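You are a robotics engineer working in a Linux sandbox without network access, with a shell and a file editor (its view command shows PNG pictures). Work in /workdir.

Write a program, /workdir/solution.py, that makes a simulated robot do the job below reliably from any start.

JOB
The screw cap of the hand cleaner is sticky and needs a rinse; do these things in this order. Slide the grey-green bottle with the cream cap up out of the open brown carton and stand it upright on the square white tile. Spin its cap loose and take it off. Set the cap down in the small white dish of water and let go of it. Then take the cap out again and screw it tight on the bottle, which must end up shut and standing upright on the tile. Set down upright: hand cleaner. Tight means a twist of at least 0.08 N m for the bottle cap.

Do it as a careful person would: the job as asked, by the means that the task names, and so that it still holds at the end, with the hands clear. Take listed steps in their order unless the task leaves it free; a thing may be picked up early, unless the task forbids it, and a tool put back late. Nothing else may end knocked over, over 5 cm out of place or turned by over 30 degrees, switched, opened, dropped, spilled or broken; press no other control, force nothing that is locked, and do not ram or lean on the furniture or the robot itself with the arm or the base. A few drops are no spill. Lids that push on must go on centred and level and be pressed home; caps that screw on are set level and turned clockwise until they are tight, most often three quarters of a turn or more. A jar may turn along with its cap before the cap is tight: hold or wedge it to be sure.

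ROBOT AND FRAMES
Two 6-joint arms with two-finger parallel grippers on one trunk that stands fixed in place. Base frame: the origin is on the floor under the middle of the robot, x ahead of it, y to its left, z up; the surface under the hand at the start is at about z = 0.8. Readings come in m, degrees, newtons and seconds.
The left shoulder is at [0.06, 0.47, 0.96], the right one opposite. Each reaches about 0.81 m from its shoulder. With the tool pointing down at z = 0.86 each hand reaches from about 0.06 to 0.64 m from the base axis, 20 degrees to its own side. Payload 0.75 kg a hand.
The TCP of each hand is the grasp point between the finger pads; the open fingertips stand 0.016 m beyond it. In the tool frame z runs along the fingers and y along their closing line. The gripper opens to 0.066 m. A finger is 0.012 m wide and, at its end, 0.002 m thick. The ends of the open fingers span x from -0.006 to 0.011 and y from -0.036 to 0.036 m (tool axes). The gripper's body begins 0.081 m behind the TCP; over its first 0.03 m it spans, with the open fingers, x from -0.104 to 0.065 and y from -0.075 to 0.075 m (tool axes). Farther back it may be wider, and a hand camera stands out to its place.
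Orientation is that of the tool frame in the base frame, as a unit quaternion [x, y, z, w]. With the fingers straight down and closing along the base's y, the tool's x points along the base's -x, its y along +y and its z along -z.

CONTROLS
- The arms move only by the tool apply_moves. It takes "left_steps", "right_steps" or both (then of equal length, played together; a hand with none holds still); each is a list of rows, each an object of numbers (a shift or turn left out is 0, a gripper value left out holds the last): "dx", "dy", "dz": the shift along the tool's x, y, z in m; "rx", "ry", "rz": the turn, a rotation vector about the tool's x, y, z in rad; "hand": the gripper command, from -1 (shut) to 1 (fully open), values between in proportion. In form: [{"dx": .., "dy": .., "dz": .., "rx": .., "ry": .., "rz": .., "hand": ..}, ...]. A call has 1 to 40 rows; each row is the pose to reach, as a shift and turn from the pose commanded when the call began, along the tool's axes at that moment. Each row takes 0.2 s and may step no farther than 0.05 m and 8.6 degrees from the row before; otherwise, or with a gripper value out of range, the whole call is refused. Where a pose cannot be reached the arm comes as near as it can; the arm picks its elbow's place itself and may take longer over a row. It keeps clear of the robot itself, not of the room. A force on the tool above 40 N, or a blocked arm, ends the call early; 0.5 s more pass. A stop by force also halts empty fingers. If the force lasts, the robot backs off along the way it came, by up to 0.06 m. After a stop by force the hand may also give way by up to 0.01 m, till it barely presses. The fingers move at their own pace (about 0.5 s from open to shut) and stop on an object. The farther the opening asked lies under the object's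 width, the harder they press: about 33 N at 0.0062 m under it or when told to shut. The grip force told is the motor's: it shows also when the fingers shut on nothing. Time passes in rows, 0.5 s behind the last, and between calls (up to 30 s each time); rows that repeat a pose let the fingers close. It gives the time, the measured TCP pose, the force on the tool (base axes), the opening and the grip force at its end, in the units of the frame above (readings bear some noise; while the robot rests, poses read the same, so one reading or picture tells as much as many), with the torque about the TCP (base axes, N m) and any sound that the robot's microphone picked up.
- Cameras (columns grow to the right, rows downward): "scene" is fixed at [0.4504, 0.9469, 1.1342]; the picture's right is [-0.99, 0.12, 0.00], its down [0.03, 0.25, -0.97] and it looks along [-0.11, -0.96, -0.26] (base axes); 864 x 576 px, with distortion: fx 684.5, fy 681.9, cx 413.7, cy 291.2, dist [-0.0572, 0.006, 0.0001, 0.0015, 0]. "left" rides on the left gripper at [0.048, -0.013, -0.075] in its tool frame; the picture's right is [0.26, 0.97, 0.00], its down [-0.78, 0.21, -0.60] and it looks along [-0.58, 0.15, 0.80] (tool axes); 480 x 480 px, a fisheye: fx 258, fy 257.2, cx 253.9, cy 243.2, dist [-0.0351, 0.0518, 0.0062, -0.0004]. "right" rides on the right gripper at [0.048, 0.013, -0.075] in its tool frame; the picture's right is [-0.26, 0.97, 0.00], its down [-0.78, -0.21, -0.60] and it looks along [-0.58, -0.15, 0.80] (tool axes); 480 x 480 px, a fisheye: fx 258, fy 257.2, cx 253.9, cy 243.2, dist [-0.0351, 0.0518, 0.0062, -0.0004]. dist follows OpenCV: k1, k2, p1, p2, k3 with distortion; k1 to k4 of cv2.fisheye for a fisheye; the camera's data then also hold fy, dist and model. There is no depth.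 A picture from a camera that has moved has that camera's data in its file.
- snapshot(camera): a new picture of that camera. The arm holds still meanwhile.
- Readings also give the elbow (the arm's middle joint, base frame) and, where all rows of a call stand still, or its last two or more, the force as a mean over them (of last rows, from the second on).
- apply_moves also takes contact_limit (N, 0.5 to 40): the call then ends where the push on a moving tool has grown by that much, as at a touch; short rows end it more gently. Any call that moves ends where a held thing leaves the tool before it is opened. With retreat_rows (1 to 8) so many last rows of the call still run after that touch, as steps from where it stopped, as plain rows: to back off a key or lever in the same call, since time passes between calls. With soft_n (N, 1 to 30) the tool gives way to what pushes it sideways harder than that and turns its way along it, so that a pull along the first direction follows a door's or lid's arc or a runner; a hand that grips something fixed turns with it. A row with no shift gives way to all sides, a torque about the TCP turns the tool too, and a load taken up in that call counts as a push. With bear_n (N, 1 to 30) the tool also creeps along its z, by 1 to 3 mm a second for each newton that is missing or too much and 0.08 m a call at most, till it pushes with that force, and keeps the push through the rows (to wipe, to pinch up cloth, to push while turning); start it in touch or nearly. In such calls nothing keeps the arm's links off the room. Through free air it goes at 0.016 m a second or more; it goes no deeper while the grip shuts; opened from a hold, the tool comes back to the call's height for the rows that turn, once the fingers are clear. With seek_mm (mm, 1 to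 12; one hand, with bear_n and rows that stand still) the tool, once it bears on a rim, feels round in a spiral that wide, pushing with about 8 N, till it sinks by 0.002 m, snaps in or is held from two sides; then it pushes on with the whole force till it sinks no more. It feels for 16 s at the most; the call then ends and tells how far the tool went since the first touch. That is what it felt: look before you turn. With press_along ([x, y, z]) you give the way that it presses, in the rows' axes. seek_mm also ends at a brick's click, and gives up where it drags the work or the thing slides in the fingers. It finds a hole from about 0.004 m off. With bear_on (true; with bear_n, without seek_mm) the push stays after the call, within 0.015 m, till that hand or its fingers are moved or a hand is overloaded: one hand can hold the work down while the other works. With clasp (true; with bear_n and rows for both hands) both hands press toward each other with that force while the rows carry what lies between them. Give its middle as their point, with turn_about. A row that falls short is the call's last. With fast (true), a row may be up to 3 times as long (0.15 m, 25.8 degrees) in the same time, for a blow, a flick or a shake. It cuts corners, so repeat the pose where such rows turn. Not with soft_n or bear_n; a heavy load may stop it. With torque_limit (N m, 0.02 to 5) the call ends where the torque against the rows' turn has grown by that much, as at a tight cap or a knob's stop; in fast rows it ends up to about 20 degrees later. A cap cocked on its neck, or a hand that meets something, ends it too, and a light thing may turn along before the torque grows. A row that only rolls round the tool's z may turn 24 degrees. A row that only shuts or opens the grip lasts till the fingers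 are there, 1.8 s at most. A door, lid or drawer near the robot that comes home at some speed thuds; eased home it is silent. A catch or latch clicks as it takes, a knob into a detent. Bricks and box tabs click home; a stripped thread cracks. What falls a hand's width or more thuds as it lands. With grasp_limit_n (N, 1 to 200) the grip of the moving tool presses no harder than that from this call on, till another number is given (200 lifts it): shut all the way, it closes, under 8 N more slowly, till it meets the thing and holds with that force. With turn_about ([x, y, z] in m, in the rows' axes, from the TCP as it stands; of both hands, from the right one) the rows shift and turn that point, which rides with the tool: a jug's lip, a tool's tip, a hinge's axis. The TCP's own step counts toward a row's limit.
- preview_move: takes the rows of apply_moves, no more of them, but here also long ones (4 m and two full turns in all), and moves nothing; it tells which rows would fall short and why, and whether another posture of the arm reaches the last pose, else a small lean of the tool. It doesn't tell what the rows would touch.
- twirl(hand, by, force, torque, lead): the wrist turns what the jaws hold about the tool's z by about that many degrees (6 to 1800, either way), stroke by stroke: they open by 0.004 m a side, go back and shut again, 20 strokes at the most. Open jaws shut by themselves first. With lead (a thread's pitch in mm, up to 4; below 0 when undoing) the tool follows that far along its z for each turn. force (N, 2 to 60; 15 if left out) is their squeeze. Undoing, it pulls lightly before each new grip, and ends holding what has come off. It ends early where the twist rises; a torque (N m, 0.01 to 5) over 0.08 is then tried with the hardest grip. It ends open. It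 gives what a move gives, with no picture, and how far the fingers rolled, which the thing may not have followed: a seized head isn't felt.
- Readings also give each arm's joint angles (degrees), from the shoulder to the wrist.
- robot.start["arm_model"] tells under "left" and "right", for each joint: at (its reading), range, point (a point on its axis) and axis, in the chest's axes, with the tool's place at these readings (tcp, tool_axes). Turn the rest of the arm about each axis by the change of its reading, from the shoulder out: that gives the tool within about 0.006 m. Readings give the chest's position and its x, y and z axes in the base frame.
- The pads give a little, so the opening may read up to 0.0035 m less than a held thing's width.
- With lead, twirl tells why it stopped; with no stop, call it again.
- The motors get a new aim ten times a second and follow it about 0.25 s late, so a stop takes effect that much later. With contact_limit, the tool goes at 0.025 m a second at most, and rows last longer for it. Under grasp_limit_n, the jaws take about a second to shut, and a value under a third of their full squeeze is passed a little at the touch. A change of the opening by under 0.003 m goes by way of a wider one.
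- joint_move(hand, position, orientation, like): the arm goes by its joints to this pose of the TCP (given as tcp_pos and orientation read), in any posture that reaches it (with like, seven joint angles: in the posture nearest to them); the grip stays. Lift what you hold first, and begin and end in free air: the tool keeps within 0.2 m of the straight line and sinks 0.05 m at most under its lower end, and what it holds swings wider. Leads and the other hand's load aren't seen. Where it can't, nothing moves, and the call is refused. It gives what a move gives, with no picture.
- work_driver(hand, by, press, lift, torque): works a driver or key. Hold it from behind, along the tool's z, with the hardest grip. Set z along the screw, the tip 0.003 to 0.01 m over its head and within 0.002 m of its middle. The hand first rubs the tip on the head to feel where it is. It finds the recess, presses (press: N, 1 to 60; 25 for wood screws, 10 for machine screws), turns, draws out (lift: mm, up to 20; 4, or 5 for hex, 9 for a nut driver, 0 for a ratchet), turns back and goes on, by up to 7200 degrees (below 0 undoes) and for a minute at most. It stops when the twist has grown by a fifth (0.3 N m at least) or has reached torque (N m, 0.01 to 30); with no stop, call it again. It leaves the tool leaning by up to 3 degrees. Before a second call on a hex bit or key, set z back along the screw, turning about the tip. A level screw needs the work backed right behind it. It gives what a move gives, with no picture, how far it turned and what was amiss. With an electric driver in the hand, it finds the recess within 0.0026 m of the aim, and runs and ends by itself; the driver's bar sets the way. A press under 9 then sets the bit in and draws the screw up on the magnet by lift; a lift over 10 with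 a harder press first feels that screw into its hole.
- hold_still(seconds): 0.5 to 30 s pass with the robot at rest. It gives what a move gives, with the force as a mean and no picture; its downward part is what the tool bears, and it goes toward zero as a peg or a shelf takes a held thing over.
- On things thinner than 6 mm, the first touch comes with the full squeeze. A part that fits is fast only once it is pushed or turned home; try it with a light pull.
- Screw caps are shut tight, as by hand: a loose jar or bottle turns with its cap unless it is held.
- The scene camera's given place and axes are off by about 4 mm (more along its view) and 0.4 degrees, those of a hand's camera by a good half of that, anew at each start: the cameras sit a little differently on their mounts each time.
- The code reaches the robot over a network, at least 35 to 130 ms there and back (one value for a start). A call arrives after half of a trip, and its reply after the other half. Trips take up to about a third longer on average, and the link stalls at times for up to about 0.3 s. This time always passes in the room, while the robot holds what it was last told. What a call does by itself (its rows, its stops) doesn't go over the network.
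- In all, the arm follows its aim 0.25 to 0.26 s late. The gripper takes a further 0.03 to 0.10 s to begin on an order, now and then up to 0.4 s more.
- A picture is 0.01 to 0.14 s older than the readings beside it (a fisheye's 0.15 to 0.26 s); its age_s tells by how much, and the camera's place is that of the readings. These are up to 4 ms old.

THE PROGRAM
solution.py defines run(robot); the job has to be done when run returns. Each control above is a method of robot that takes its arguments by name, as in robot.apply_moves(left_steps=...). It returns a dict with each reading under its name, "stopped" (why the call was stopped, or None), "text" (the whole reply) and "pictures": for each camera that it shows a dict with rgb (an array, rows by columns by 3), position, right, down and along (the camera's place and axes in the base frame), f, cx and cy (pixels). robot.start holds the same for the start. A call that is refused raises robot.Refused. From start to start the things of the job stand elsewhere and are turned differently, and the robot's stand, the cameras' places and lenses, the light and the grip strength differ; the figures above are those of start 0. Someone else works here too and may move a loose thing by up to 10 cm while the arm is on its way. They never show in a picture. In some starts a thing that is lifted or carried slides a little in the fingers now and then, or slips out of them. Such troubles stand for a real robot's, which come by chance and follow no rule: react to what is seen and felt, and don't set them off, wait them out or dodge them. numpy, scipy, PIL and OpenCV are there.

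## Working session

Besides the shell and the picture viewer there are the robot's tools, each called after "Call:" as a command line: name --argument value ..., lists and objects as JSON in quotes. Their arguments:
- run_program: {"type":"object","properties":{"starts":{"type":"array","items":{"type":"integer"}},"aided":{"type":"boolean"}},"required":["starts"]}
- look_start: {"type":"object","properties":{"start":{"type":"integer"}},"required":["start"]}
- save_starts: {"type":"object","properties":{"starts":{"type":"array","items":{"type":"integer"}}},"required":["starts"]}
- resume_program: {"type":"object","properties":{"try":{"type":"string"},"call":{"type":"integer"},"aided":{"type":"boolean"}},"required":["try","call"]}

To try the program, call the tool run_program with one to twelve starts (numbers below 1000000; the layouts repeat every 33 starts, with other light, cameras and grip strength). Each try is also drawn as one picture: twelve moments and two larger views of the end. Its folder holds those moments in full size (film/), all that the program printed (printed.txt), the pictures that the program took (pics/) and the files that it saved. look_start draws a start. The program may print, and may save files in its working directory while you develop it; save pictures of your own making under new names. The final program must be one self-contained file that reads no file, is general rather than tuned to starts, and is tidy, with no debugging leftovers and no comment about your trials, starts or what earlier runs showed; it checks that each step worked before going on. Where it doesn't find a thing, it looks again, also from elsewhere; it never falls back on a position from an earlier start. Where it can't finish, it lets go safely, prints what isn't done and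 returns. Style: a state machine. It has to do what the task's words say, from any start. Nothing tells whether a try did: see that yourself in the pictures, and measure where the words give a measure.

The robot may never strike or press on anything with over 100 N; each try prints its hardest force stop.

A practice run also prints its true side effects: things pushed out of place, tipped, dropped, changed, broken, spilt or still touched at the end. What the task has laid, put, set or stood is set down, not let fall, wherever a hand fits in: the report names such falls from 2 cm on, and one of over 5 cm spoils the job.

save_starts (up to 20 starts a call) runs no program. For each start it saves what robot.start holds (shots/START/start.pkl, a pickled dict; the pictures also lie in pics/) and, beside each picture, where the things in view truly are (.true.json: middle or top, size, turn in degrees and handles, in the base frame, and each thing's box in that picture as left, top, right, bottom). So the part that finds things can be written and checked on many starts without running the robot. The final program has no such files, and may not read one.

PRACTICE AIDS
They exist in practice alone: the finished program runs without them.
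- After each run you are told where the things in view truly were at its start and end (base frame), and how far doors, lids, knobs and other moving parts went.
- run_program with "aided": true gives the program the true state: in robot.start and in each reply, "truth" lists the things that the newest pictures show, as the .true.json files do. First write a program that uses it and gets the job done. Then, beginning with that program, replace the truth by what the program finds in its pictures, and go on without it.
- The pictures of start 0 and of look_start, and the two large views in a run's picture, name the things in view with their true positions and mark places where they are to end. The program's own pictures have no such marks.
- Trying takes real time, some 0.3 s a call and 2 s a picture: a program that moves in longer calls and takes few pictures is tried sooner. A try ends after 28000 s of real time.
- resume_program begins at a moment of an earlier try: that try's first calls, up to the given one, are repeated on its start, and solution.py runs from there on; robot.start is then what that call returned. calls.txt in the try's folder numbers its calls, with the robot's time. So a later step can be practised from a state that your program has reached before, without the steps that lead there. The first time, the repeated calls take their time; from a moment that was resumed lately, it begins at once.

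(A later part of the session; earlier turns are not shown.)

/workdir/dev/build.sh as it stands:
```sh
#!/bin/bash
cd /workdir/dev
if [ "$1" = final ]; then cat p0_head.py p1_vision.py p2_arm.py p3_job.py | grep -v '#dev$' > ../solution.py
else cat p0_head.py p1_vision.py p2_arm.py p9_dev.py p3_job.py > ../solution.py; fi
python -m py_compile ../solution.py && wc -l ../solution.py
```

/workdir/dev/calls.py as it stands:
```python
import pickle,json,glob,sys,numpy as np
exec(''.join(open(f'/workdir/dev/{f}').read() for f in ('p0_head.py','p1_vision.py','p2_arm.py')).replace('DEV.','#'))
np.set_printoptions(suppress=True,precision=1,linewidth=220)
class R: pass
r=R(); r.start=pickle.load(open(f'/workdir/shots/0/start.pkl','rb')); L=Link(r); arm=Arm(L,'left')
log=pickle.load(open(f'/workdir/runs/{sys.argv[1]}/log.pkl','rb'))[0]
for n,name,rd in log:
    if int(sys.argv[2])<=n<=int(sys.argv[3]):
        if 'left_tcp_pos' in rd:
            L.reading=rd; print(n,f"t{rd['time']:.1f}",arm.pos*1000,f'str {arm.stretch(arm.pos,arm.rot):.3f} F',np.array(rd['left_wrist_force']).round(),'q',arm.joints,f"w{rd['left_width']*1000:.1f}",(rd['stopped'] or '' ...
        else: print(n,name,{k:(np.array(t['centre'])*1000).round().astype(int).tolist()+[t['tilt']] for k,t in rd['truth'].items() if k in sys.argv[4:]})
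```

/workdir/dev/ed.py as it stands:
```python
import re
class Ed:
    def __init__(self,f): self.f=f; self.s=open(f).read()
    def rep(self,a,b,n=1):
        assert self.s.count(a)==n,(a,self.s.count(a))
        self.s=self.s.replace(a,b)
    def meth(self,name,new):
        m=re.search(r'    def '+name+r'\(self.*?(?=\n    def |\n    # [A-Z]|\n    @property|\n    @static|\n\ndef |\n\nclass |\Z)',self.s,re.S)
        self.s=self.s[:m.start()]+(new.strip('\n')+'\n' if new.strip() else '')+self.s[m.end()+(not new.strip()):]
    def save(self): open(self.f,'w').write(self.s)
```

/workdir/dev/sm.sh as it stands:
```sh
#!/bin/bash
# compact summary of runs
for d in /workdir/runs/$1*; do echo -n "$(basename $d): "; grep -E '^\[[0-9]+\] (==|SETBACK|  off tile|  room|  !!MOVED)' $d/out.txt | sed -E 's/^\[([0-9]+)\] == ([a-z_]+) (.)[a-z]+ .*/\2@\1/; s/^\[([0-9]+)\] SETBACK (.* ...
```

```bash
cd /workdir/dev && sed -n 1,300p p3_job.py
```

```text
TABLE, TILE_TOP, CAP_HEIGHT, CAP_OVER_FOOT, CAP_OVER_DISH_FOOT = 0.8, 0.806, 0.937, 0.132, 0.0115
WORK_AREA = (0.28, -0.28), (0.7, 0.56)
SCENE = [("scene", None, 0, 0)]
POSTS = {"left": [("left", (0.33, 0.33, 1.15), -50, 28), ("left", (0.38, 0.3, 1.2), -70, 25)],
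         "right": [("right", (0.28, -0.18, 1.15), 58, 35), ("right", (0.3, -0.1, 1.2), 62, 25)]}
LOOKOUTS = [("left", (0.36, 0.26, 1.1), -8, 18), ("left", (0.34, 0.14, 1.1), -25, 18), ("left", (0.33, 0.37, 1.06), 10, 12)]
SIDE_GRASP, TOP_GRASP, DISH_GRASP = np.array([[0.005, 0.0, 0.009], [0.0008, 0.0, 0.013], [0.0025, 0.0, 0.012]])
SIDEWAYS = np.array([0.004, 0.004, 0.0004])
OPEN, AJAR, NARROW, SHUT = 1.0, 0.6, -0.04, -1.0
LONG, SHORT, LIGHT = 72, 28, 5
LIFT, ON_TILE, PATIENCE = 0.105, 0.038, 8
GRIPPER = np.array([(x, y, z) for xs, ys, zs in (((-0.027, 0, 0.027), (-0.05, 0.05), (-0.05,)),
                                                 ((-0.02, 0.02), (-0.075, -0.05, -0.025, 0.025, 0.05, 0.075), (-0.07, -0.095)),
                                                 ((0.04, 0.063), (-0.025, 0.0), (-0.07, -0.092)),
                                                 ((-0.06, -0.08, -0.1, -0.122), (-0.025, 0.025), (-0.09, -0.13)))
                    for x in xs for y in ys for z in zs])


class Job:
    """The state machine: each state is a method that returns the next one."""

    def __init__(self, robot):
        self.link = Link(robot)
        self.arms = {side: Arm(self.link, side) for side in ("left", "right")}
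        self.arm = self.arms["left"]
        # Progress; the cap is "tight", "loose" or "off".
        self.cap_state, self.freed, self.stood, self.rinsed = "tight", False, False, False
        self.setbacks = self.hard_strokes = 0
        # Things as last seen. The bottle's place is that of its tight cap; a level turns UP into the seen vertical.
        self.bottle = self.cap = self.dish = self.tile = self.tile_rot = self.errand = None
        self.level = self.low_level = np.eye(3)
        # The load: its shape, its place and axis in the tool's frame, and the tool pose at which it has support.
        self.load = self.held = self.held_axis = self.rest = None
        # For work at the table's height: the tool frame, the place to wait at, the cabinet's points.
        self.low_frame = self.porch = self.walls = None
        self.skew, self.tight_gap, self.idle_twist = np.zeros(6), 0.0, 0.0

    # Seeing

    def view(self, arm=None):
        arm = arm or self.arm
        picture = Picture(self.link.snapshot(arm.side), arm.mount)
        for side in (1, -1):
            picture.hide((FINGER + [0, arm.read("width") / 2, 0]) * [1, side, 1] @ arm.rot.T + arm.pos)
        if self.load is CAP and arm is self.arm:
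            picture.hide(CAP_HULL @ align(UP, arm.rot @ self.held_axis).T + self.carried)
        return picture

    def visit(self, side, place, heading, lean):
        arm, frame = self.arms[side], tool_axes(heading, lean)
        if np.linalg.norm(arm.pos - place) > 0.02 or np.linalg.norm(rotvec(arm.rot @ frame.T)) > 0.1:
            arm.travel(np.array(place), frame, step=0.03, grip=SHUT if self.load and arm is self.arm else OPEN)
        return arm

    def views(self, viewpoints):
        for viewpoint in viewpoints:
            yield Picture(self.link.snapshot("scene")) if viewpoint in SCENE else self.view(self.visit(*viewpoint))

    def track(self, picture, shape, pos, rot, shift, tilt, least=0.35):
        """The pose of a thing that lies close to where it is expected."""
        pos, rot, score = locate(picture, shape, pos, rot, shift, tilt, draws=600 if np.max(shift) < 0.005 else 3000)
        DEV.see(self, picture, shape, pos, rot, score)  #dev
        require(score > least, "lost sight of what the hand works on")
        return pos, rot

    def scan(self, picture, shape, height, least, near=None):
        """The pose of a thing anywhere in the work area or round a place; None if it does not show."""
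        low, high = WORK_AREA if near is None else (near[:2] - 0.12, near[:2] + 0.12)
        if shape is TILE:
            picture.hide_carton()
        pos, rot, score = search(picture, shape, (*low, height), high)
        DEV.see(self, picture, shape, pos, rot, score, 'scan')  #dev
        return (pos, rot) if score > least else None

    @property
    def bottle_shape(self):
        return BOTTLE if self.cap_state == "tight" else BODY

    def spot_bottle(self):
        found = self.scan(self.view(), self.bottle_shape, CAP_HEIGHT, 0.52, self.bottle)
        require(found, "the bottle is not where it was")
        self.bottle, self.level = found[0], align(UP, found[1][:, 2])

    def see_parts(self, shift=0.003, gap=None):
        """The cap's offset from its tight place on the bottle; with a gap, both are known to share an axis."""
        load, self.load = self.load, None
        picture, self.load = self.view(), load
        if gap is not None:
            self.bottle, rot = self.track(picture, capped(gap), self.bottle, self.level, shift, 1.5)
            self.level, self.cap = align(UP, rot[:, 2]), self.bottle + gap * rot[:, 2]
        self.cap, rot = self.track(picture, CAP, self.cap, self.level, 0.003, 0.3)
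        picture.hide(CAP_HULL @ rot.T + self.cap)
        self.bottle, _ = self.track(picture, BODY, self.bottle, self.level, shift, 0.3)
        say('  gap', (self.cap - self.bottle) @ self.level * 1000)  #dev
        return (self.cap - self.bottle) @ self.level

    def spot_low(self, shape, height, name):
        """Looks for a thing on the table, looks again from a porch near it and notes what stands round it."""
        arm = self.arm
        found = next(filter(None, (self.scan(picture, shape, height, 0.65) for picture in self.views(LOOKOUTS + SCENE))), None)
        require(found, f"cannot find the {name}")
        arm.travel(self.porch_of(found[0]), arm.frame(found[0], 30))
        picture = self.view()
        found = self.scan(picture, shape, height, 0.65, found[0])
        require(found, f"the {name} is not where it was")
        place, swing = found[0], spin(arm.azimuth(found[0]) - arm.azimuth(self.bottle))
        self.porch, self.low_level = self.porch_of(place), swing @ self.level @ swing.T
        walls = picture.ground(picture.cabinet(), place, found[1][:, 2] if shape is DISH else self.low_level[:, 2]) - place
        self.walls = walls[np.abs(np.linalg.norm(walls, axis=1) - 0.14) < 0.1, :2]
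        return place

    # Hand

    @property
    def up(self):
        return self.level[:, 2]

    @property
    def carried(self):
        return self.arm.pos + self.arm.rot @ self.held

    def in_hand(self, point):
        return self.arm.rot.T @ (point - self.arm.pos)

    def holding(self):
        return 0.018 < self.arm.read("width") < 0.028

    def check_load(self):
        require(self.holding(), f"the {'cap' if self.load is CAP else 'bottle'} slipped out of the fingers")

    def take(self, load, centre, up):
        """Shuts the fingers and notes how the load lies in them and where it can be put back."""
        self.held, self.held_axis = self.in_hand(centre) * [1, 0, 1], up @ self.arm.rot
        self.arm.grip(SHUT)
        require(self.holding(), "the fingers missed the cap")
        self.load, self.rest = load, (self.arm.pos, self.arm.rot)

    def let_go(self, opening):
        self.arm.grip(opening)
        self.load = None

    def put_back(self):
        """Takes the load to where it last had support."""
        arm, (place, frame) = self.arm, self.rest
        if np.linalg.norm((arm.pos - place)[:2]) > 0.025:
            height = max(arm.pos[2], 1.0)
            arm.move(np.r_[arm.pos[:2], height], arm.rot)
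            arm.travel(np.r_[place[:2], height], frame)
        arm.move(place, frame, step=0.008)

    def back_off(self):
        """Leaves the work along the fingers, then inward and up."""
        arm = self.arm
        if arm.pos[2] < 1.0:
            arm.move(arm.pos - 0.04 * arm.rot[:, 2], arm.rot, step=0.012)
            inward = unit((arm.shoulder - arm.pos)[:2]) * np.clip(arm.distance(arm.pos) - 0.33, 0, 0.09)
            arm.move(np.r_[arm.pos[:2] + inward, max(arm.pos[2], 1.01)], arm.rot)

    def over(self, cap, roll=0.0):
        """The most upright tool frame that reaches a grasp from above at this place; if rolled, through a whole stroke."""
        for lean in range(40):
            frame = self.level @ tool_axes(self.arm.azimuth(cap) + roll, lean)
            if self.arm.stretch(cap - frame @ TOP_GRASP, frame) < np.interp(abs(roll), [0, LONG / 2], [REACH, LOADED_REACH]):
                break
        return frame

    def beside(self, cap, goal):
        """A leaning tool frame that can carry the bottle to the goal, turned aside so that the wrist stays bent."""
        arm = self.arm
        for lean in range(40, 79):
            frames = [self.level @ tool_axes(arm.azimuth(place) + arm.sign * aside, lean) for place, aside in ((cap, 15), (goal, 25))]
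            if max(arm.stretch(place + LIFT * self.up - frame @ SIDE_GRASP, frame)
                   for place, frame in zip((cap, goal), frames)) < LOADED_REACH - 0.01:
                break
        return frames[0]

    def porch_of(self, place):
        return np.r_[place[:2] + 0.09 * unit((self.arm.shoulder - place)[:2]), 1.0]

    def room(self, place, frame):
        """The hand's clearance at a low place from the bottle, the cabinet and the end of its reach; 3 cm is plenty."""
        body = (GRIPPER - self.held) @ frame.T
        to_bottle = np.linalg.norm(body[:, :2] + (place - self.bottle)[:2], axis=1).min() - 0.035
        to_walls = np.linalg.norm(body[:, None, :2] - self.walls, axis=2).min(initial=1)
        to_reach = 0.03 + 2 * (REACH - self.arm.stretch(place + 0.085 * UP, frame))
        return min(0.03, to_bottle, to_walls, to_reach)

    def cap_upright(self, place, roll):
        """The tool frame, rolled so far from the arm's heading, in which the held cap is upright."""
        down = tool_axes(0, 0)
        return spin(self.arm.azimuth(place) + roll) @ align(down @ self.held_axis, UP) @ down

    def centre_on_cap(self, rise, roll):
        """Brings the open fingers round the cap on the bottle; gives how far it stands above its tight place."""
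        for _ in range(5):
            frame = self.over(self.bottle + rise * UP, roll)
            self.arm.settle(self.cap - frame @ TOP_GRASP, frame, tol=0.0013, tries=3, swing=8, grip=AJAR)
            gap = self.see_parts(gap=np.clip((self.cap - self.bottle) @ self.up, 0, 0.007))[2]
            if np.linalg.norm((self.in_hand(self.cap) - TOP_GRASP) * [0.9, 1, 1]) < 0.0022:
                break
        return gap

    def gauge_skew(self, sweep):
        """Finds how the readings' error changes as the hand swings round the cap: shift and tilt per degree."""
        ends = []
        for roll in (sweep / 2, -sweep / 2):
            self.centre_on_cap(0.004, roll)
            ends.append(np.r_[self.bottle, rotvec(self.level)])
        self.skew = (ends[0] - ends[1]) / sweep
        say('  skew', self.skew[:3] * 72000, np.degrees(self.skew[3:]) * 72)  #dev

    def stroke(self, sweep, push):
        """Grips the cap, presses the bottle onto the tile, twists by the sweep and lets go; gives the twist felt."""
        arm = self.arm
        arm.anchor()
        centre, frame = self.cap, arm.rot
        start = centre - frame @ (self.in_hand(centre) * [1, 0, 1])

        def at(share):
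            skew = share * sweep * self.skew
            swing = turn(skew[3:]) @ spin(share * sweep, self.up)
            return centre + skew[:3] + swing @ (start - centre), swing @ frame

        arm.play([(*at(0), share, SHUT) for share in (0, 0, 0, 0, 0.25, 0.5, 0.75, 1, 1, 1)], push)
        require(self.holding(), "the fingers missed the cap")
        f0 = np.array(arm.read('wrist_force')); p0 = arm.pos - start; DEV.peek(self, 'pressed')  #dev
        arm.play([(*at(min(k / 9, 1)), 1, SHUT) for k in range(1, 13)], push)
        twist = np.sign(sweep) * arm.rot[:, 2] @ arm.read("ft_torque")
        say('  twisted', sweep, push, twist, np.array(arm.read('wrist_force')).round(), p0 * 1000, (arm.pos - at(1)[0]) * 1000, round(angle_between(-frame[:, 2], self.up))); DEV.peek(self, 'turned')  #dev
        arm.play([(*at(1), share, SHUT) for share in (0.66, 0.33, 0)] + [(*at(1), 0, AJAR)] * 3, push)
        return twist

    def inset(self):
        """The place on the tile, from its middle, that brings a far bottle nearer to the twisting arm."""
        left = self.arms["left"]
        wish = unit((left.shoulder - self.tile) * [1, 1, 0]) * max(left.distance(self.tile) - 0.51, 0) * (not self.rinsed)
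        return self.tile_rot @ np.clip(wish @ self.tile_rot, -0.025, 0.025) * [1, 1, 0]

    def off_spot(self, picture, centre, rot, rise=0.0):
        """Where the bottle's foot is from the tile's middle, given how high over the tile it is."""
        level = align(UP, self.tile_rot[:, 2])
        eye, foot = ((point - self.tile) @ level for point in (picture.eye, centre - CAP_OVER_FOOT * rot[:, 2]))
        return (eye + (foot - eye) * (eye[2] - rise) / (eye[2] - foot[2])) * [1, 1, 0]

    def miss(self, rise):
        """How far the hovering bottle is from over its place on the tile, as the idle hand or the scene camera sees it."""
        side, place, _, _ = POSTS["right" if self.arm.side == "left" else "left"][0]
        bearing = np.degrees(np.arctan2(*(self.carried - place)[1::-1]))
        for picture in self.views([(side, place, bearing + 8 * self.arm.sign, 38)] + SCENE):
            centre, rot, score = locate(picture, WHOLE_BODY, self.carried, np.eye(3), 0.02, 3, draws=5000)
            DEV.see(self, picture, WHOLE_BODY, centre, rot, score)  #dev
            picture.hide(BOTTLE_HULL @ rot.T + centre)
            tile = score > 0.55 and self.scan(picture, TILE, TILE_TOP, 0.6, self.tile)
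            if tile:
                self.tile, self.tile_rot = tile
                return self.inset() - self.off_spot(picture, centre, rot, rise)
        return np.zeros(3)

    def count_setback(self, complaint):
        """Notes a step that has to be done over."""
        require(self.setbacks < PATIENCE, complaint)
        self.setbacks += 1
        say('AGAIN', complaint)  #dev

    # States

    def prepare(self):
        for side, arm in self.arms.items():
            if not arm.calibrate(self.link.robot.start["pictures"][side]):
                self.visit(*POSTS[side][0]).calibrate(self.link.snapshot(side))
        return self.survey

    def survey(self):
        """With both hands drawn back, sees where the bottle stands and picks the step that is due."""
        near, far = (POSTS[side] for side in (("left", "right") if self.freed and not self.load else ("right", "left")))
        self.visit(*POSTS["right"][0]), self.visit(*POSTS["left"][0])
        for picture, least in zip(self.views([near[0], far[0], near[1], far[1], near[0], far[0], *SCENE]), [0.7] * 3 + [0.6] * 4):
            bottle = self.scan(picture, WHOLE_BODY if self.freed else BOTTLE, CAP_HEIGHT, 0.58)
            if bottle:
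                picture.hide(BOTTLE_HULL @ bottle[1].T + bottle[0])
                tile = self.scan(picture, TILE, TILE_TOP, least)
                if tile:
                    break
        else:
            raise Trouble("cannot find the bottle and the tile")
        self.visit(*POSTS["right"][0]), self.visit(*POSTS["left"][0])
        (self.tile, self.tile_rot), self.bottle, self.level = tile, np.r_[bottle[0][:2], CAP_HEIGHT], np.eye(3)
        foot = self.off_spot(picture, *bottle)
        say('  off tile', np.abs(foot @ self.tile_rot)[:2].max() * 1000, foot * 1000, 'true', DEV.off_tile())  #dev
        self.stood = np.abs(foot @ self.tile_rot)[:2].max() < ON_TILE
        if not self.stood and self.cap_state == "tight":
            self.errand = self.inset() - foot
            self.arm = min(self.arms.values(), key=lambda arm: max(arm.distance(self.bottle), arm.distance(self.bottle + self.errand)))
            if self.freed:
                self.count_setback("the bottle stands too near the tile's edge")
            return self.pick_bottle
        self.arm = self.arms["left"]
        return None if self.rinsed and self.cap_state == "tight" else self.face_bottle
```

```bash
cd /workdir/dev && sed -n 301,600p p3_job.py
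```

```text
    def pick_bottle(self):
        arm, self.spot = self.arm, self.bottle + self.errand
        for back, rise, shift, tilt in [(0.15, 0.03, 0, 0), (0.06, 0.005, 0.008, 2), (0.015, 0, 0.005, 1)] + [(0, 0, 0.004, 1)] * 4:
            frame = self.beside(self.bottle, np.r_[self.spot[:2], self.bottle[2]])
            goal = self.bottle - frame @ (SIDE_GRASP + [0, 0, back]) + rise * UP
            arm.travel(goal, frame, grip=OPEN)
            arm.settle(goal, frame, tries=1 if back else 3)
            if not shift:
                self.spot_bottle()
                continue
            self.bottle, rot = self.track(self.view(), BOTTLE, self.bottle, self.level, shift, tilt, 0.52)
            self.level = align(UP, rot[:, 2])
            if not back and np.linalg.norm((self.in_hand(self.bottle) - SIDE_GRASP) * [1, 0.5, 0.7]) < 0.002:
                break
        self.take(BOTTLE, self.bottle, self.up)
        return self.lift_bottle

    def lift_bottle(self):
        arm, (start, frame) = self.arm, self.rest
        self.lift = 0.03 if self.freed else LIFT
        inward = unit((arm.shoulder - start) * [1, 1, 0]) * np.clip(arm.stretch(start + self.lift * self.up, frame) - LOADED_REACH, 0, 0.014)
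        for share in (0.33, 1):
            arm.move(start + share * (self.lift * self.up + inward), frame, step=0.012)
            say('  lift', arm.read('width') * 1000, (arm.pos - start) * 1000, arm.stretch(arm.pos, arm.rot) * 1000)  #dev
            self.check_load()
        centre, rot = self.track(self.view(), BOTTLE, self.carried, self.level, 0.004, 2, 0.5)
        self.held, self.held_axis = self.in_hand(centre), rot[:, 2] @ arm.rot
        require((centre - self.bottle) @ self.up > self.lift - 0.015, "the bottle did not come up")
        return self.stand_bottle

    def stand_bottle(self):
        """The first carry is guided from outside; a later one shifts the bottle by what the survey saw."""
        arm, guided = self.arm, not self.freed
        spot = np.r_[(self.spot if guided else self.bottle + self.errand)[:2], self.bottle[2] + 0.002]
        upright = align(arm.rot @ self.held_axis, self.up) @ arm.rot
        frame = spin(arm.azimuth(spot) + arm.sign * 25 - arm.heading(upright)) @ upright
        for rise in (self.lift, 0.03, 0.03, 0.03):
            arm.move(spot - frame @ self.held + rise * UP, frame, step=0.015)
            self.check_load()
            self.rest, self.freed = (spot - frame @ self.held, frame), True
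            if not guided:
                break
            miss = self.miss(self.carried[2] - spot[2])
            say('  miss', miss * 1000, 'true', 'tile' in DEV.T and (np.subtract(DEV.T['tile']['centre'], DEV.T['bottle']['centre']) + self.inset()) * 1000, 'stretch', arm.stretch(arm.pos, arm.rot) * 1000)  #dev
            spot[:2] = (self.carried + miss)[:2]
            if rise < 0.04 and np.linalg.norm(miss) < 0.012:
                break
        for rise in (0.012, 0.003, -0.003, -0.009, -0.015, -0.021):
            before = arm.pos[2]
            arm.move(spot - frame @ self.held + rise * UP, frame, step=0.008)
            say('  down', rise * 1000, (self.carried - spot) * 1000, np.array(arm.read('wrist_force')))  #dev
            self.check_load()
            if rise < 0 and before - arm.pos[2] < 0.003:
                break
        self.let_go(OPEN)
        self.back_off()
        return self.survey

    def face_bottle(self):
        """Comes over the bottle with the left hand and sees whether the cap is on it."""
        arm = self.arm
        for rise, shift, tilt in [(0.08, 0, 0), (0.04, 0.006, 2)] + [(0.015, 0.004, 1)] * (self.cap_state == "tight"):
            frame = self.over(self.bottle + rise * self.up)
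            goal = self.bottle + rise * self.up - frame @ TOP_GRASP
            arm.travel(goal, frame)
            arm.settle(goal, frame, tries=1)
            if not shift:
                self.spot_bottle()
                continue
            picture = self.view()
            self.bottle, rot = self.track(picture, self.bottle_shape, self.bottle, self.level, shift, tilt, 0.5)
            self.level = align(UP, rot[:, 2])
        if self.load:
            return self.seat_cap if self.rinsed else self.find_dish
        top, shoulder = (picture.warmth(self.bottle + spots @ self.level.T) for spots in (CAP_SPOTS, SHOULDER_SPOTS))
        say('  warmth', top, shoulder)  #dev
        if self.cap_state != "tight":
            self.cap_state = "loose" if top - shoulder > 0.1 else "off"
        self.cap = self.bottle + 0.002 * (self.cap_state == "loose") * self.up
        return self.find_cap if self.cap_state == "off" else self.spin_down if self.rinsed else self.unscrew

    def unscrew(self):
        """Short hard strokes break the cap loose, long light ones spin it up the thread."""
        gap, free = 0, 0
        self.gauge_skew(LONG)
        for count in range(18):
            hard = gap < 0.0008 and count % 4 < 2
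            sweep, push = (SHORT, min(12 + 1.5 * self.hard_strokes, 20)) if hard else (LONG, LIGHT)
            self.hard_strokes += hard
            gap = self.centre_on_cap(0.004, -sweep / 2)
            if self.cap_state == "tight":
                self.cap_state, self.tight_gap = "loose", np.clip(gap, -0.0003, 0.0003)
            gap -= self.tight_gap
            self.stroke(sweep, push)
            free += gap > 0.0023 and not hard
            if free == 2:
                return self.lift_cap
        raise Trouble("the cap does not come loose")

    def lift_cap(self):
        arm = self.arm
        self.centre_on_cap(0.016, 0)
        self.take(BOTTLE, self.cap, self.up)
        arm.move(arm.pos + 0.012 * self.up, arm.rot, step=0.005)
        require(self.holding(), "the cap slipped out of the fingers")
        self.cap = self.carried
        require(self.see_parts(0.006)[2] > 0.007, "the cap did not come off")
        self.load, self.cap_state, self.held = CAP, "off", self.in_hand(self.cap)
        frame = self.over(self.bottle + 0.05 * UP)
        arm.move(self.bottle + 0.05 * UP - frame @ self.held, frame)
        return self.seat_cap if self.rinsed else self.find_dish

    def find_dish(self):
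        """Picks the roll of the wrist, and a slight tip of the cap if need be, that leave the hand room at the dish."""
        self.dish = self.spot_low(DISH, TABLE, "dish")
        across = unit(np.cross(self.dish - self.arm.shoulder, UP))

        def frame(roll, tip):
            return spin(tip, across) @ self.cap_upright(self.dish, roll)

        def merit(roll, tip):
            slant = angle_between(-frame(roll, tip)[:, 2], UP)
            return self.room(self.dish, frame(roll, tip)) - 2e-5 * abs(roll) - 3e-4 * tip - 1e-3 * max(slant - 12, 0)

        choice = max(((roll, tip) for roll in range(-160, 161, 5) for tip in (0, 4, 8, 12)), key=lambda option: merit(*option))
        self.low_frame = self.low_level @ frame(*choice)
        say('  room', choice, merit(*choice) * 1000, len(self.walls), 'slant', angle_between(-self.low_frame[:, 2], UP))  #dev
        self.arm.travel(self.porch, self.low_frame)
        return self.dip_cap

    def dip_cap(self):
        arm, frame, up = self.arm, self.low_frame, self.low_level[:, 2]
        depth = (CAP_OVER_DISH_FOOT + 0.011 * np.radians(angle_between(frame @ self.held_axis, up))) * up
        aside = 0.012 * (frame[:, 2] - (frame[:, 2] @ up) * up)
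        for rise, shift, least in ((0.075, 0.012, 0.55), (0.035, 0.005, 0.45), (0.01, 0.004, 0.35)):
            goal = self.dish + depth + aside + rise * up - frame @ self.held
            arm.move(goal, frame, step=0.012)
            arm.settle(goal, frame, tol=0.0015, tries=2)
            self.check_load()
            self.dish, _ = self.track(self.view(), DISH, self.dish, self.low_level, shift, 0.7, least)
        self.rest = self.dish + depth + aside - 0.001 * up - frame @ self.held, frame
        arm.move(*self.rest, step=0.004)
        self.check_load()
        self.cap = self.carried - ((self.carried - self.dish) @ up - CAP_OVER_DISH_FOOT) * up
        say('  dipped', (self.carried - self.dish) * 1000, np.array(arm.read('wrist_force')), arm.read('width') * 1000)  #dev
        self.let_go(NARROW)
        arm.move(arm.pos + 0.04 * up, frame, step=0.008)
        self.cap, _ = self.track(self.view(), CAP_TOP, self.cap, self.low_level, SIDEWAYS, 0.3)
        self.rinsed = True
        return self.fetch_cap

    def find_cap(self):
        """Comes over a cap that got away, where the hand has room."""
        arm = self.arm
        self.cap, self.held = self.spot_low(CAP_TOP, TABLE + 0.01, "cap"), DISH_GRASP
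        frames = [(tool_axes(arm.azimuth(self.cap) + roll, lean), 2e-5 * abs(roll) + 5e-4 * abs(lean))
                  for roll in range(-150, 151, 10) for lean in range(-30, 31, 6)]
        frame = max(frames, key=lambda option: self.room(self.cap, option[0]) - option[1])[0]
        say('  room', self.room(self.cap, frame) * 1000, 'slant', angle_between(-frame[:, 2], UP), wrap(arm.heading(frame) - arm.azimuth(self.cap)))  #dev
        require(self.room(self.cap, frame) > 0.005, "the hand has no room to pick up the cap")
        self.low_frame = frame = self.low_level @ frame
        arm.travel(np.r_[arm.pos[:2], 1.02], frame, grip=NARROW)
        self.porch = np.r_[(self.cap - 0.19 * frame[:, 2])[:2], 1.02]
        arm.move(self.porch, frame)
        for back, shift in ((0.12, 0.012), (0.07, 0.008), (0.035, 0.004)):
            arm.settle(self.cap - frame @ (DISH_GRASP + [0, 0, back]), frame, tol=0.002, tries=2, step=0.012)
            self.cap, _ = self.track(self.view(), CAP_TOP, self.cap, self.low_level, shift, 0.3, 0.5)
        return self.fetch_cap

    def fetch_cap(self):
        arm, frame, up = self.arm, self.low_frame, self.low_level[:, 2]
        clearance = 0.008 * np.radians(angle_between(-frame[:, 2], up))
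        for rise in (0.015, clearance, clearance, clearance):
            arm.settle(self.cap + rise * up - frame @ DISH_GRASP, frame, tries=3)
            self.cap, _ = self.track(self.view(), CAP_TOP, self.cap, self.low_level, SIDEWAYS, 0.3)
            if rise == clearance and np.linalg.norm((self.in_hand(self.cap + rise * up) - DISH_GRASP) * [1, 0.6, 0.7]) < 0.002:
                break
        self.take(CAP, self.cap, unit(up - (up @ arm.rot[:, 1]) * arm.rot[:, 1]))
        arm.move(arm.pos + 0.075 * up, frame, step=0.008)
        self.check_load()
        arm.move(self.porch, frame, step=0.012)
        self.check_load()
        return self.face_bottle if self.rinsed else self.find_dish

    def seat_cap(self):
        """Centres the cap just over the neck and lowers it; each new try allows for how it drifted on the way down."""
        arm = self.arm
        frames = [self.level @ self.cap_upright(self.bottle, roll) for roll in (0, 50, -50, 100, -100, 150, -150)]
        frame = min(frames, key=lambda frame: max(arm.stretch(self.bottle + 0.028 * UP, frame), REACH))
        high = align(frame[:, 2], self.over(self.bottle + 0.045 * UP)[:, 2]) @ frame
        arm.travel(self.bottle + 0.045 * UP - high @ self.held, high)
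        say('  slant', angle_between(-frame[:, 2], UP), 'stretch', arm.stretch(self.bottle + 0.028 * UP, frame) * 1000)  #dev
        drift = np.zeros(2)

        def look(shift=0.003):
            self.check_load()
            self.cap = self.carried
            gap = self.see_parts(shift)
            self.held = self.in_hand(self.cap)
            return gap

        def hover(rise, shift):
            arm.settle(self.bottle + self.level @ np.r_[-drift, rise] - frame @ self.held, frame, tol=0.0006, tries=3)
            return look(shift)

        hover(0.026, 0.008)
        for _ in range(4):
            hover(0.017, 0.005)
            for _ in range(6):
                above = hover(0.0105, 0.003)
                if np.linalg.norm(above[:2] + drift) < 0.0009:
                    break
            arm.trim(arm.pos + (0.0015 - above[2]) * self.up, arm.rot, step=0.003)
            below = look()
            if below[2] < 0.0045 and np.linalg.norm(below[:2]) < 0.003:
                self.let_go(AJAR)
                self.cap_state, frame = "loose", self.over(self.bottle + 0.03 * UP)
                arm.move(arm.pos + 0.015 * self.up, arm.rot, step=0.008)
                arm.travel(self.cap + 0.02 * self.up - frame @ TOP_GRASP, frame)
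                return self.spin_down
            say('  seat missed')  #dev
            drift = np.clip(0.7 * (below - above)[:2], -0.002, 0.002)
        raise Trouble("the cap does not go onto the neck")

    def spin_down(self):
        """Long light strokes, until the cap is twice seen at the foot of the thread."""
        twists, home = [], 0
        self.gauge_skew(-LONG)
        for _ in range(11):
            gap = self.centre_on_cap(0.004, LONG / 2) - self.tight_gap
            if gap > 0.0045:
                self.count_setback("the cap sits askew on the neck")
                return self.lift_cap
            twists.append(self.stroke(-LONG, LIGHT + 1))
            home += gap < 0.0007
            if home == 2:
                self.idle_twist = np.median(twists)
                return self.tighten
        self.count_setback("the cap does not screw down")
        return self.unscrew

    def tighten(self):
        """Short hard strokes, until the twist has risen well over the idle one or the cap has long ceased to sink."""
        gaps, firm = [], 0
        for push in (13, 14, 15, 15):
            gaps.append(self.centre_on_cap(0.004, SHORT / 2) - self.tight_gap)
            firm += self.stroke(-SHORT, push) - self.idle_twist > 0.11
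            if firm == 2:
                break
        require(np.mean(gaps) < 0.0008, "the cap is not down on the bottle")
        self.cap_state = "tight"
        self.let_go(OPEN)
        self.back_off()
        return self.survey

    def recover(self):
        """Frees the hand, unless it has the cap, and starts over from a fresh look."""
        for arm in self.arms.values():
            arm.lag[:] = 0
        if self.load is BOTTLE and self.holding():
            self.put_back()
        if self.load is not CAP or not self.holding():
            self.let_go(NARROW if self.arm.pos[2] < 0.9 else OPEN)
        self.back_off()
        return self.survey

    def give_up(self):
        if self.load and self.holding():
            self.put_back()
        self.let_go(NARROW if self.arm.pos[2] < 0.9 else OPEN)
        self.back_off()

    def setback(self, trouble):
        self.setbacks += 1
        print(f"Setback: {trouble}.")
        say('SETBACK', trouble, traceback.format_exc() if not isinstance(trouble, Trouble) else ''); self.link.snapshot('scene'); self.link.snapshot(self.arm.side); say(DEV.state())  #dev
        return self.recover if self.setbacks <= PATIENCE else self.give_up if self.setbacks <= PATIENCE + 2 else None

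    def report(self):
        steps = {"standing the bottle on the tile": self.stood, "rinsing the cap": self.rinsed,
                 "shutting the bottle": self.cap_state == "tight"}
        missing = [step for step, done in steps.items() if not done]
        print("Not done: " + ", ".join(missing) + "." if missing else "The cap is rinsed and tight, and the bottle stands on the tile.")


def run(robot):
    job = Job(robot)
    DEV.truth(robot.start)  #dev
    state = job.prepare
    while state:
        try:
            say('==', state.__name__, job.arm.side, job.link.reading['time'])  #dev
            state = state()
        except (Trouble, robot.Refused, ValueError) as trouble:
            state = job.setback(trouble)
        except Exception: say(traceback.format_exc()); print(traceback.format_exc()); state = None  #dev
    job.report()
    DEV.save()  #dev
```

```bash
cd /workdir/dev && python - <<'E'
from ed import Ed
e=Ed('p3_job.py')
e.rep("""        self.bottle = self.cap = self.dish = self.tile = self.tile_rot = self.errand = None
""","""        self.bottle = self.cap = self.dish = self.tile = self.tile_rot = None
""")
e.rep("""        # The load: its shape""","""        # The bottle's carry: the shift that is due, the place it is to reach and how high it goes.
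        self.errand = self.spot = self.lift = None
        # The load: its shape""")
e.save()
E
./build.sh; ls /workdir/runs | tail -15
```

```text
1111 ../solution.py
027_start29
027_start31
027_start32
028_start100
028_start1000
028_start20053
028_start2026
028_start33
028_start330030
028_start3314
028_start334
028_start5002
028_start66027
028_start700001
028_start9921
```

Call:
run_program --starts '[7,14,26,5002]' --aided true

```text
start 7: the program ran to its end; ended at 415 s after 224 calls; force stops 0; side effects: none; picture: runs/029_start7/film.png
truly, at the start (base frame, m): hand cleaner bottle middle [0.495, -0.062, 0.869], turned 66.0 degrees; baking tile top [0.424, 0.121, 0.805], turned -22.0 degrees; bottle cap middle [0.495, -0.062, 0.936], turned 66.0 degrees; mixing dish top [0.422, 0.394, 0.804], turned 99.0 degrees; open carton middle [0.5, -0.07, 0.842], turned 90.0 degrees; baking tile middle [0.424, 0.121, 0.803], turned -22.0 degrees; mixing dish middle [0.422, 0.394, 0.813], turned 99.0 degrees
truly, at the end (base frame, m): hand cleaner bottle middle [0.406, 0.133, 0.871], turned -119.0 degrees; baking tile top [0.424, 0.121, 0.805], turned -22.0 degrees; bottle cap middle [0.406, 0.133, 0.938], turned -10.0 degrees; mixing dish top [0.422, 0.394, 0.804], turned 99.0 degrees; top left small parts cabinet drawer middle [0.65, 0.43, 1.048], slid to 0.0 (shut 0.0, open 0.125); mixing dish middle [0.422, 0.394, 0.813], turned 99.0 degrees; second left small parts cabinet drawer middle [0.65, 0.43, 0.975], slid to 0.0 (shut 0.0, open 0.125); marbled clay charm middle [0.649, 0.43, 0.96], turned 180.0 degrees; open carton middle [0.5, -0.07, 0.842], turned 90.0 degrees; baking tile middle [0.424, 0.121, 0.803], turned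 -22.0 degrees
truly, parts that move: top left small parts cabinet drawer slides from 0 (shut) to 125 (open) mm: 0 at the start, 0 to 0 on the way, 0 at the end; second left small parts cabinet drawer slides from 0 (shut) to 125 (open) mm: 0 at the start, 0 to 0 on the way, 0 at the end
The cap is rinsed and tight, and the bottle stands on the tile.

start 14: the program ran to its end; ended at 581 s after 334 calls; force stops 1, the hardest at 40 N; side effects: none; picture: runs/029_start14/film.png
truly, at the start (base frame, m): hand cleaner bottle middle [0.495, -0.062, 0.869], turned 66.0 degrees; baking tile top [0.519, 0.12, 0.805], turned -111.0 degrees; bottle cap middle [0.495, -0.062, 0.936], turned 66.0 degrees; mixing dish top [0.539, 0.329, 0.804], turned 118.0 degrees; open carton middle [0.5, -0.07, 0.842], turned 90.0 degrees; baking tile middle [0.519, 0.12, 0.803], turned -111.0 degrees
truly, at the end (base frame, m): hand cleaner bottle middle [0.516, 0.12, 0.871], turned -28.0 degrees; baking tile top [0.519, 0.12, 0.805], turned -111.0 degrees; bottle cap middle [0.516, 0.12, 0.938], turned -114.0 degrees; mixing dish top [0.54, 0.319, 0.804], turned 117.0 degrees; open carton middle [0.5, -0.07, 0.842], turned 90.0 degrees; mixing dish middle [0.54, 0.319, 0.813], turned 117.0 degrees
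Setback: the arm was stopped.
The cap is rinsed and tight, and the bottle stands on the tile.

start 26: the program ran to its end; ended at 401 s after 220 calls; force stops 0; side effects: none; picture: runs/029_start26/film.png
truly, at the start (base frame, m): hand cleaner bottle middle [0.495, -0.062, 0.869], turned 66.0 degrees; baking tile top [0.403, 0.126, 0.805], turned -73.0 degrees; bottle cap middle [0.495, -0.062, 0.936], turned 66.0 degrees; mixing dish top [0.434, 0.319, 0.804], turned -149.0 degrees; baking tile middle [0.403, 0.126, 0.803], turned -73.0 degrees; mixing dish middle [0.434, 0.319, 0.813], turned -149.0 degrees; open carton middle [0.5, -0.07, 0.842], turned 90.0 degrees
truly, at the end (base frame, m): hand cleaner bottle middle [0.392, 0.125, 0.871], turned -34.0 degrees; baking tile top [0.403, 0.126, 0.805], turned -74.0 degrees; bottle cap middle [0.392, 0.125, 0.938], turned 87.0 degrees; mixing dish top [0.434, 0.319, 0.804], turned -149.0 degrees; mixing dish middle [0.434, 0.319, 0.813], turned -149.0 degrees; open carton middle [0.5, -0.07, 0.842], turned 90.0 degrees; baking tile middle [0.403, 0.126, 0.803], turned -74.0 degrees
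The cap is rinsed and tight, and the bottle stands on the tile.

start 5002: the program ran to its end; ended at 558 s after 327 calls; force stops 0; side effects: none; picture: runs/029_start5002/film.png
truly, at the start (base frame, m): hand cleaner bottle middle [0.495, -0.062, 0.869], turned 66.0 degrees; baking tile top [0.494, 0.103, 0.805], turned 171.0 degrees; bottle cap middle [0.495, -0.062, 0.936], turned 66.0 degrees; mixing dish top [0.495, 0.41, 0.804], turned 8.0 degrees; baking tile middle [0.494, 0.103, 0.803], turned 171.0 degrees; open carton middle [0.5, -0.07, 0.842], turned 90.0 degrees; mixing dish middle [0.495, 0.41, 0.813], turned 8.0 degrees; top left small parts cabinet drawer middle [0.65, 0.43, 1.048], slid to 0.0 (shut 0.0, open 0.125); second left small parts cabinet drawer middle [0.65, 0.43, 0.975], slid to 0.0 (shut 0.0, open 0.125)
truly, at the end (base frame, m): hand cleaner bottle middle [0.49, 0.119, 0.871], turned -56.0 degrees; baking tile top [0.494, 0.103, 0.805], turned 171.0 degrees; bottle cap middle [0.49, 0.119, 0.938], turned -156.0 degrees; mixing dish top [0.506, 0.411, 0.804], turned 8.0 degrees; top left small parts cabinet drawer middle [0.65, 0.43, 1.048], slid to 0.0 (shut 0.0, open 0.125); second left small parts cabinet drawer middle [0.65, 0.43, 0.975], slid to 0.0 (shut 0.0, open 0.125); mixing dish middle [0.506, 0.411, 0.813], turned 8.0 degrees; open carton middle [0.502, -0.05, 0.842], turned 88.0 degrees; third left small parts cabinet drawer middle [0.65, 0.43, 0.902], slid to 0.0 (shut 0.0, open 0.125)
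truly, parts that move: top left small parts cabinet drawer slides from 0 (shut) to 125 (open) mm: 0 at the start, 0 to 0 on the way, 0 at the end; second left small parts cabinet drawer slides from 0 (shut) to 125 (open) mm: 0 at the start, 0 to 0 on the way, 0 at the end; third left small parts cabinet drawer slides from 0 (shut) to 125 (open) mm: 0 at the start, 0 to 0 on the way, 0 at the end; bottom left small parts cabinet drawer slides from 0 (shut) to 125 (open) mm: 0 at the start, 0 to 0 on the way, 0 at the end; bottom second small parts cabinet drawer slides from 0 (shut) to 125 (open) mm: 0 at the start, 0 to 0 on the way, 0 at the end
Setback: the arm was stopped.
The cap is rinsed and tight, and the bottle stands on the tile.
```

```bash
cd /workdir/dev; ./sm.sh 029; grep -h warmth /workdir/runs/029*/out.txt; grep -n -B12 -A6 SETBACK /workdir/runs/029_start14/out.txt | cut -c1-260; echo; grep -n -B12 -A6 SETBACK /workdir/runs/029_start5002/out.txt | cut -c1-260; grep -h MOVED /workdir/runs/029_start5002/out.txt
```

```text
029_start14:  survey@0 (183:179 [ -24. -182.]) pickB@3 liftB@23 standB@26 survey@38 (25:27 [-16. 33.]) faceB@41 unscrew@50 liftC@116 find_dish@130 room(-95, 12)12 dipC@135 fetchC@147 **the arm was stopped @154** MOVED dish [0.539, 0.33, 0.813] [0.543, 0.328, 0.813] recover@156 survey@159 (30:31 [-17. 40.]) faceB@161 findC@167 [171] room 27.46 slant 30.0 -130.0 fetchC@182 MOVED dish [0.541, 0.325, 0.816] [0.54, 0.319, 0.816] faceB@199 seatC@205 spin_down@224 tighten@275 survey@304 (38:39 [-13. 47.]) pickB@306 liftB@321 standB@324 survey@332 (3:3 [-3. 0.]) 
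029_start26:  survey@0 (210:207 [ 92. -188.]) pickB@3 liftB@15 standB@18 survey@29 (6:7 [-5. -6.]) faceB@32 unscrew@41 liftC@101 find_dish@109 room(0, 0)30 dipC@114 fetchC@127 faceB@134 seatC@140 spin_down@157 tighten@200 survey@218 (10:11 [-11. -1.]) 
029_start5002:  survey@0 (170:163 [ 1. -165.]) pickB@3 liftB@27 standB@30 **the arm was stopped @31** MOVED carton [0.5, -0.07, 0.842] [0.504, -0.052, 0.842] recover@33 survey@34 (135:122 [ 20. -127.]) pickB@37 liftB@51 standB@54 survey@69 (8:11 [-8. 12.]) faceB@72 unscrew@81 liftC@159 find_dish@166 room(-135, 12)17 dipC@172 fetchC@185 MOVED dish [0.501, 0.411, 0.813] [0.505, 0.412, 0.813] faceB@203 seatC@210 spin_down@228 tighten@284 survey@325 (11:15 [-4. 16.]) 
029_start7:  survey@0 (146:143 [ 71. -183.]) pickB@3 liftB@16 standB@19 survey@30 (1:3 [-2. 3.]) faceB@33 unscrew@42 liftC@99 find_dish@105 room(0, 0)30 dipC@110 fetchC@122 faceB@130 seatC@136 spin_down@150 tighten@202 survey@222 (20:21 [-18. 12.]) 
[50]   warmth 0.15474963 0.050046414
[167]   warmth 0.03510751 0.0430063
[41]   warmth 0.18650952 0.09670645
[81]   warmth 0.15421656 0.051312227
[42]   warmth 0.08846854 -0.017778017
119-[132]   scan DISH 0.9 [542 338 804] tilt [ 2.5 -2.7] hand [-64.7 105.6 340. ] [0.539, 0.329, 0.813]
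120-[134]   scan DISH 0.91 [537 334 795] tilt [ 1.4 -1.4] hand [ 29.2  -6.4 222.7] [0.539, 0.329, 0.813]
121-[134]   room (-95, 12) 12.27 1110 slant 10.64
122-[135] == dip_cap left 246.3
123-[138]   see DISH 0.85 [541 332 798] tilt [1.6 0.6] hand [  4.1 -15.8  95.7] [0.539, 0.329, 0.813]
124-[141]   see DISH 0.81 [541 331 797] tilt [1.5 0.7] hand [  0.7 -11.3  59.9] [0.539, 0.329, 0.813]
125-[143]   see DISH 0.72 [541 331 798] tilt [1.7 0.8] hand [ 1.4 -4.9 32.5] [0.539, 0.329, 0.813]
126-[144]   dipped [ 2.2 -1.4 13.7] [ 2.1 -1.5  9.1] 24.0
127-[147]   see CAP_TOP 0.89 [544 333 809] tilt [1.8 0.8] hand [ 5.  -2.9 49.4] B[502 160 871] y105 t0 C[542 332 811] y168 t0
128-[147] == fetch_cap left 264.0
129-[151]   see CAP_TOP 0.74 [544 332 810] tilt [1.8 0.8] hand [ 1.5 -3.5 27.2] B[502 160 871] y105 t0 C[542 332 812] y168 t4
130-[154]   !! stopped in row 4 (left hand): the force on the tool passed its limit at 40 N (the readings are from after the stop); the commanded pose is now the measured one
131:[154] SETBACK the arm was stopped 
132-[155]   !!MOVED dish [0.539, 0.33, 0.813] [0.543, 0.328, 0.813]
133-[156] B[502 160 871] y105 t0 C[546 330 812] y168 t4
134-[156] == recover left 273.2
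135-[159] == survey left 279.7
136-[161]   scan WHOLE_BODY 0.91 [507 162 922] tilt [ 1.9 -0.4] hand [-103.2   25.2  323.8] B[502 160 871] y105 t0 C[546 330 811] y168 t0
137-[161]   scan TILE 0.93 [520 130 793] tilt [ 0.8 -0.5] hand [-70.1  12.8 452.9] [0.519, 0.12, 0.803]

9-[6]   scan BOTTLE 0.73 [511 -46 930] tilt [-3.4  4. ] hand [ 36.1   3.6 175.8] B[495 -62 869] y66 t0 C[495 -62 936] y66 t0
10-[9]   see BOTTLE 0.73 [513 -47 933] tilt [-3.5  3.8] hand [ 5.2  2.  70.7] B[495 -62 869] y66 t0 C[495 -62 936] y66 t0
11-[12]   see BOTTLE 0.73 [514 -47 934] tilt [-3.8  3.5] hand [ 0.3 -0.6 23.2] B[495 -62 869] y66 t0 C[495 -62 936] y66 t0
12-[17]   see BOTTLE 0.73 [513 -48 934] tilt [-3.7  3.8] hand [ 8.4 -0.8  9.4] B[495 -62 869] y66 t0 C[495 -62 936] y66 t0
13-[22]   see BOTTLE 0.76 [513 -48 934] tilt [-3.7  3.8] hand [8.6 1.9 9.6] B[495 -62 869] y66 t0 C[495 -62 936] y66 t0
14-[26]   see BOTTLE 0.73 [512 -48 934] tilt [-3.6  3.9] hand [5.5 0.1 8.4] B[495 -62 869] y66 t0 C[495 -62 936] y66 t0
15-[27] == lift_bottle left 49.0
16-[28]   lift 23.1 [ 0.2  4.8 22.8] 523.2
17-[29]   lift 23.1 [  7.6   6.4 102.9] 545.38
18-[30]   see BOTTLE 0.67 [ 521  -42 1037] tilt [-4.1  4.3] hand [4.7 0.9 8.2] B[508 -55 975] y67 t1 C[ 508  -54 1042] y67 t1
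19-[30] == stand_bottle left 53.4
20-[31]   !! heard: thud | stopped in row 7 (left hand): the held thing left the tool; the commanded pose is now the measured one
21:[31] SETBACK the arm was stopped 
22-[32]   !!MOVED carton [0.5, -0.07, 0.842] [0.504, -0.052, 0.842]
23-[33] B[514 -24 869] y68 t0 C[514 -24 936] y68 t0
24-[33] == recover left 55.6
25-[34] == survey left 57.4
26-[36]   scan BOTTLE 0.67 [533  -7 954] tilt [ 0.7 -1.8] hand [-250.5  -58.2  358.8] B[514 -24 869] y68 t0 C[514 -24 936] y68 t0
27-[36]   scan TILE 0.69 [530 137 814] tilt [ 2.5 -5.4] hand [-84.6  30.8 427. ] [0.494, 0.103, 0.803]
[32]   !!MOVED carton [0.5, -0.07, 0.842] [0.504, -0.052, 0.842]
[200]   !!MOVED dish [0.501, 0.411, 0.813] [0.505, 0.412, 0.813]
```

```bash
cd /workdir/dev && cat t33.py; python t33.py 028 029 2>&1 | tail -30; python calls.py 029_start5002 26 33 bottle | cut -c1-250; grep -h -A1 -B3 'SETBACK' /workdir/runs/028*/out.txt | cut -c1-200
```

```text
# bottle in hand before and after the lift
import re,glob,sys,pickle,numpy as np
np.set_printoptions(suppress=True,precision=1)
for f in sorted(f for a in sys.argv[1:] for f in glob.glob(f'/workdir/runs/{a}*/out.txt')):
    L=open(f).read().split('\n'); D={e[0]:e[2] for e in pickle.load(open(f[:-7]+'log.pkl','rb'))[0]}; out=''
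    for i,l in enumerate(L):
        m=re.match(r'\[(\d+)\] == lift_bottle (\w+)',l)
        if m:
            h=lambda x:np.array(re.search(r'hand \[(.*?)\]',x)[1].split(),float)
            a=h(L[i-1]); nx=[x for x in L[i+1:i+5] if 'see BOTTLE' in x]; r=D[int(m[1])]
            d=(h(nx[0])-a) if nx else None
            out+=f" {m[2][0]} F{r[m[2]+'_grip_force']:.0f} "+('LOST' if d is None else f"{d[0]:.1f},{d[2]:.1f}")+';'
    print(f.split('/')[3][9:],out,end=' | ')
100  r F33 LOST; r F33 LOST; r F34 0.6,-0.2; | 1000  l F33 0.0,-0.6; l F33 0.4,0.4; | 20053  r F29 LOST; r F29 -0.5,-0.6; l F29 -0.6,-0.1; | 2026  r F29 1.6,-0.4; l F29 -2.7,0.1; | 33  l F26 0.0,0.4; | 330030  r F27 LOST; r F28 2.7,0.5; l F27 0.7,0.1; | 3314  l F24 -0.8,-0.1; | 334  r F30 -0.5,-0.4; l F30 0.4,-0.2; | 5002  l F33 -0.7,-0.1; | 66027  l F33 -0.4,-0.3; l F33 0.3,-0.4; | 700001  r F33 -0.1,0.4; | 9921  l F33 -0.2,0.0; l F33 -2.3,-1.0; | 14  l F27 -0.2,-0.2; l F27 -0.1,0.0; | 26  l F27 0.1,-0.7; | 5002  l F33 -0.8,-0.2; l F33 -0.6,0.8; | 7  r F33 0.5,-0.1; | 26 snap left {'bottle': [495, -62, 869, 0]}
27 t49.0 [508.9 -45.6 942.5] str 0.520 F [-6. 10.  5.] q [ 53.1  39.5  73.  -63.4  15.9  76.1] w23.1 
28 t51.0 [509.1 -40.8 965.3] str 0.524 F [  1.  -0. -11.] q [ 52.8  37.3  71.5 -49.6  18.7  61.8] w23.1 
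29 t53.4 [ 516.5  -39.2 1045.4] str 0.546 F [ -2.   2. -13.] q [ 51.9  33.8  62.6 -29.9  27.   40.4] w23.1 
30 snap left {'bottle': [508, -55, 975, 1]}
31 t55.6 [ 506.1   40.5 1069.5] str 0.494 F [-12.  14.  -3.] q [ 50.3  19.9  82.  -51.2  26.1  65.3] w0.0 stopped in row 7 (left hand): the held thing left the tool; 
32 snap scene {'bottle': [514, -24, 869, 0]}
33 snap left {'bottle': [514, -24, 869, 0]}
[17]   see BOTTLE 0.75 [ 503 -111  940] tilt [-1.7 -2.2] hand [ 5.9 -1.1  8.7] 
[18] == lift_bottle right 31.1
[19]   lift 0.0 [-2.2  0.  31.6] 403.69
[19] SETBACK the bottle slipped out of the fingers 
[21] 
--
[40]   see BOTTLE 0.78 [ 499 -113  940] tilt [-1.8 -2.2] hand [6.4 1.3 9.3] 
[41] == lift_bottle right 65.9
[42]   lift 0.0 [-3.  -1.2 32.4] 395.42
[42] SETBACK the bottle slipped out of the fingers 
[44] 
--
[16] == lift_bottle right 29.6
[17]   lift 23.8 [-1.3  0.5 26.3] 435.23
[18]   !! stopped in row 9 (right hand): the held thing left the tool; the commanded pose is now the measured one
[18] SETBACK the arm was stopped 
[20] 
--
[16] == lift_bottle right 31.4
[17]   lift 23.9 [ 0.9 -5.  23.7] 456.39
[18]   !! stopped in row 8 (right hand): the held thing left the tool; the commanded pose is now the measured one
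[18] SETBACK the arm was stopped 
[20] 
--
[194]   see BODY 0.78 [486 134 939] tilt [-1.2  4. ] hand [11.   2.6 -5. ] 
[194]   gap [ 0.1 -0.   3.3]
[195]   !! left hand out of reach, approached as far as the arm can: row 3 (row 3: joint 6 at its end (1 is at the shoulder); short by 0.002 m and 7.0 degrees) | stopped in row 4 (left hand): the forc
[195] SETBACK the arm was stopped 
[197] 
```

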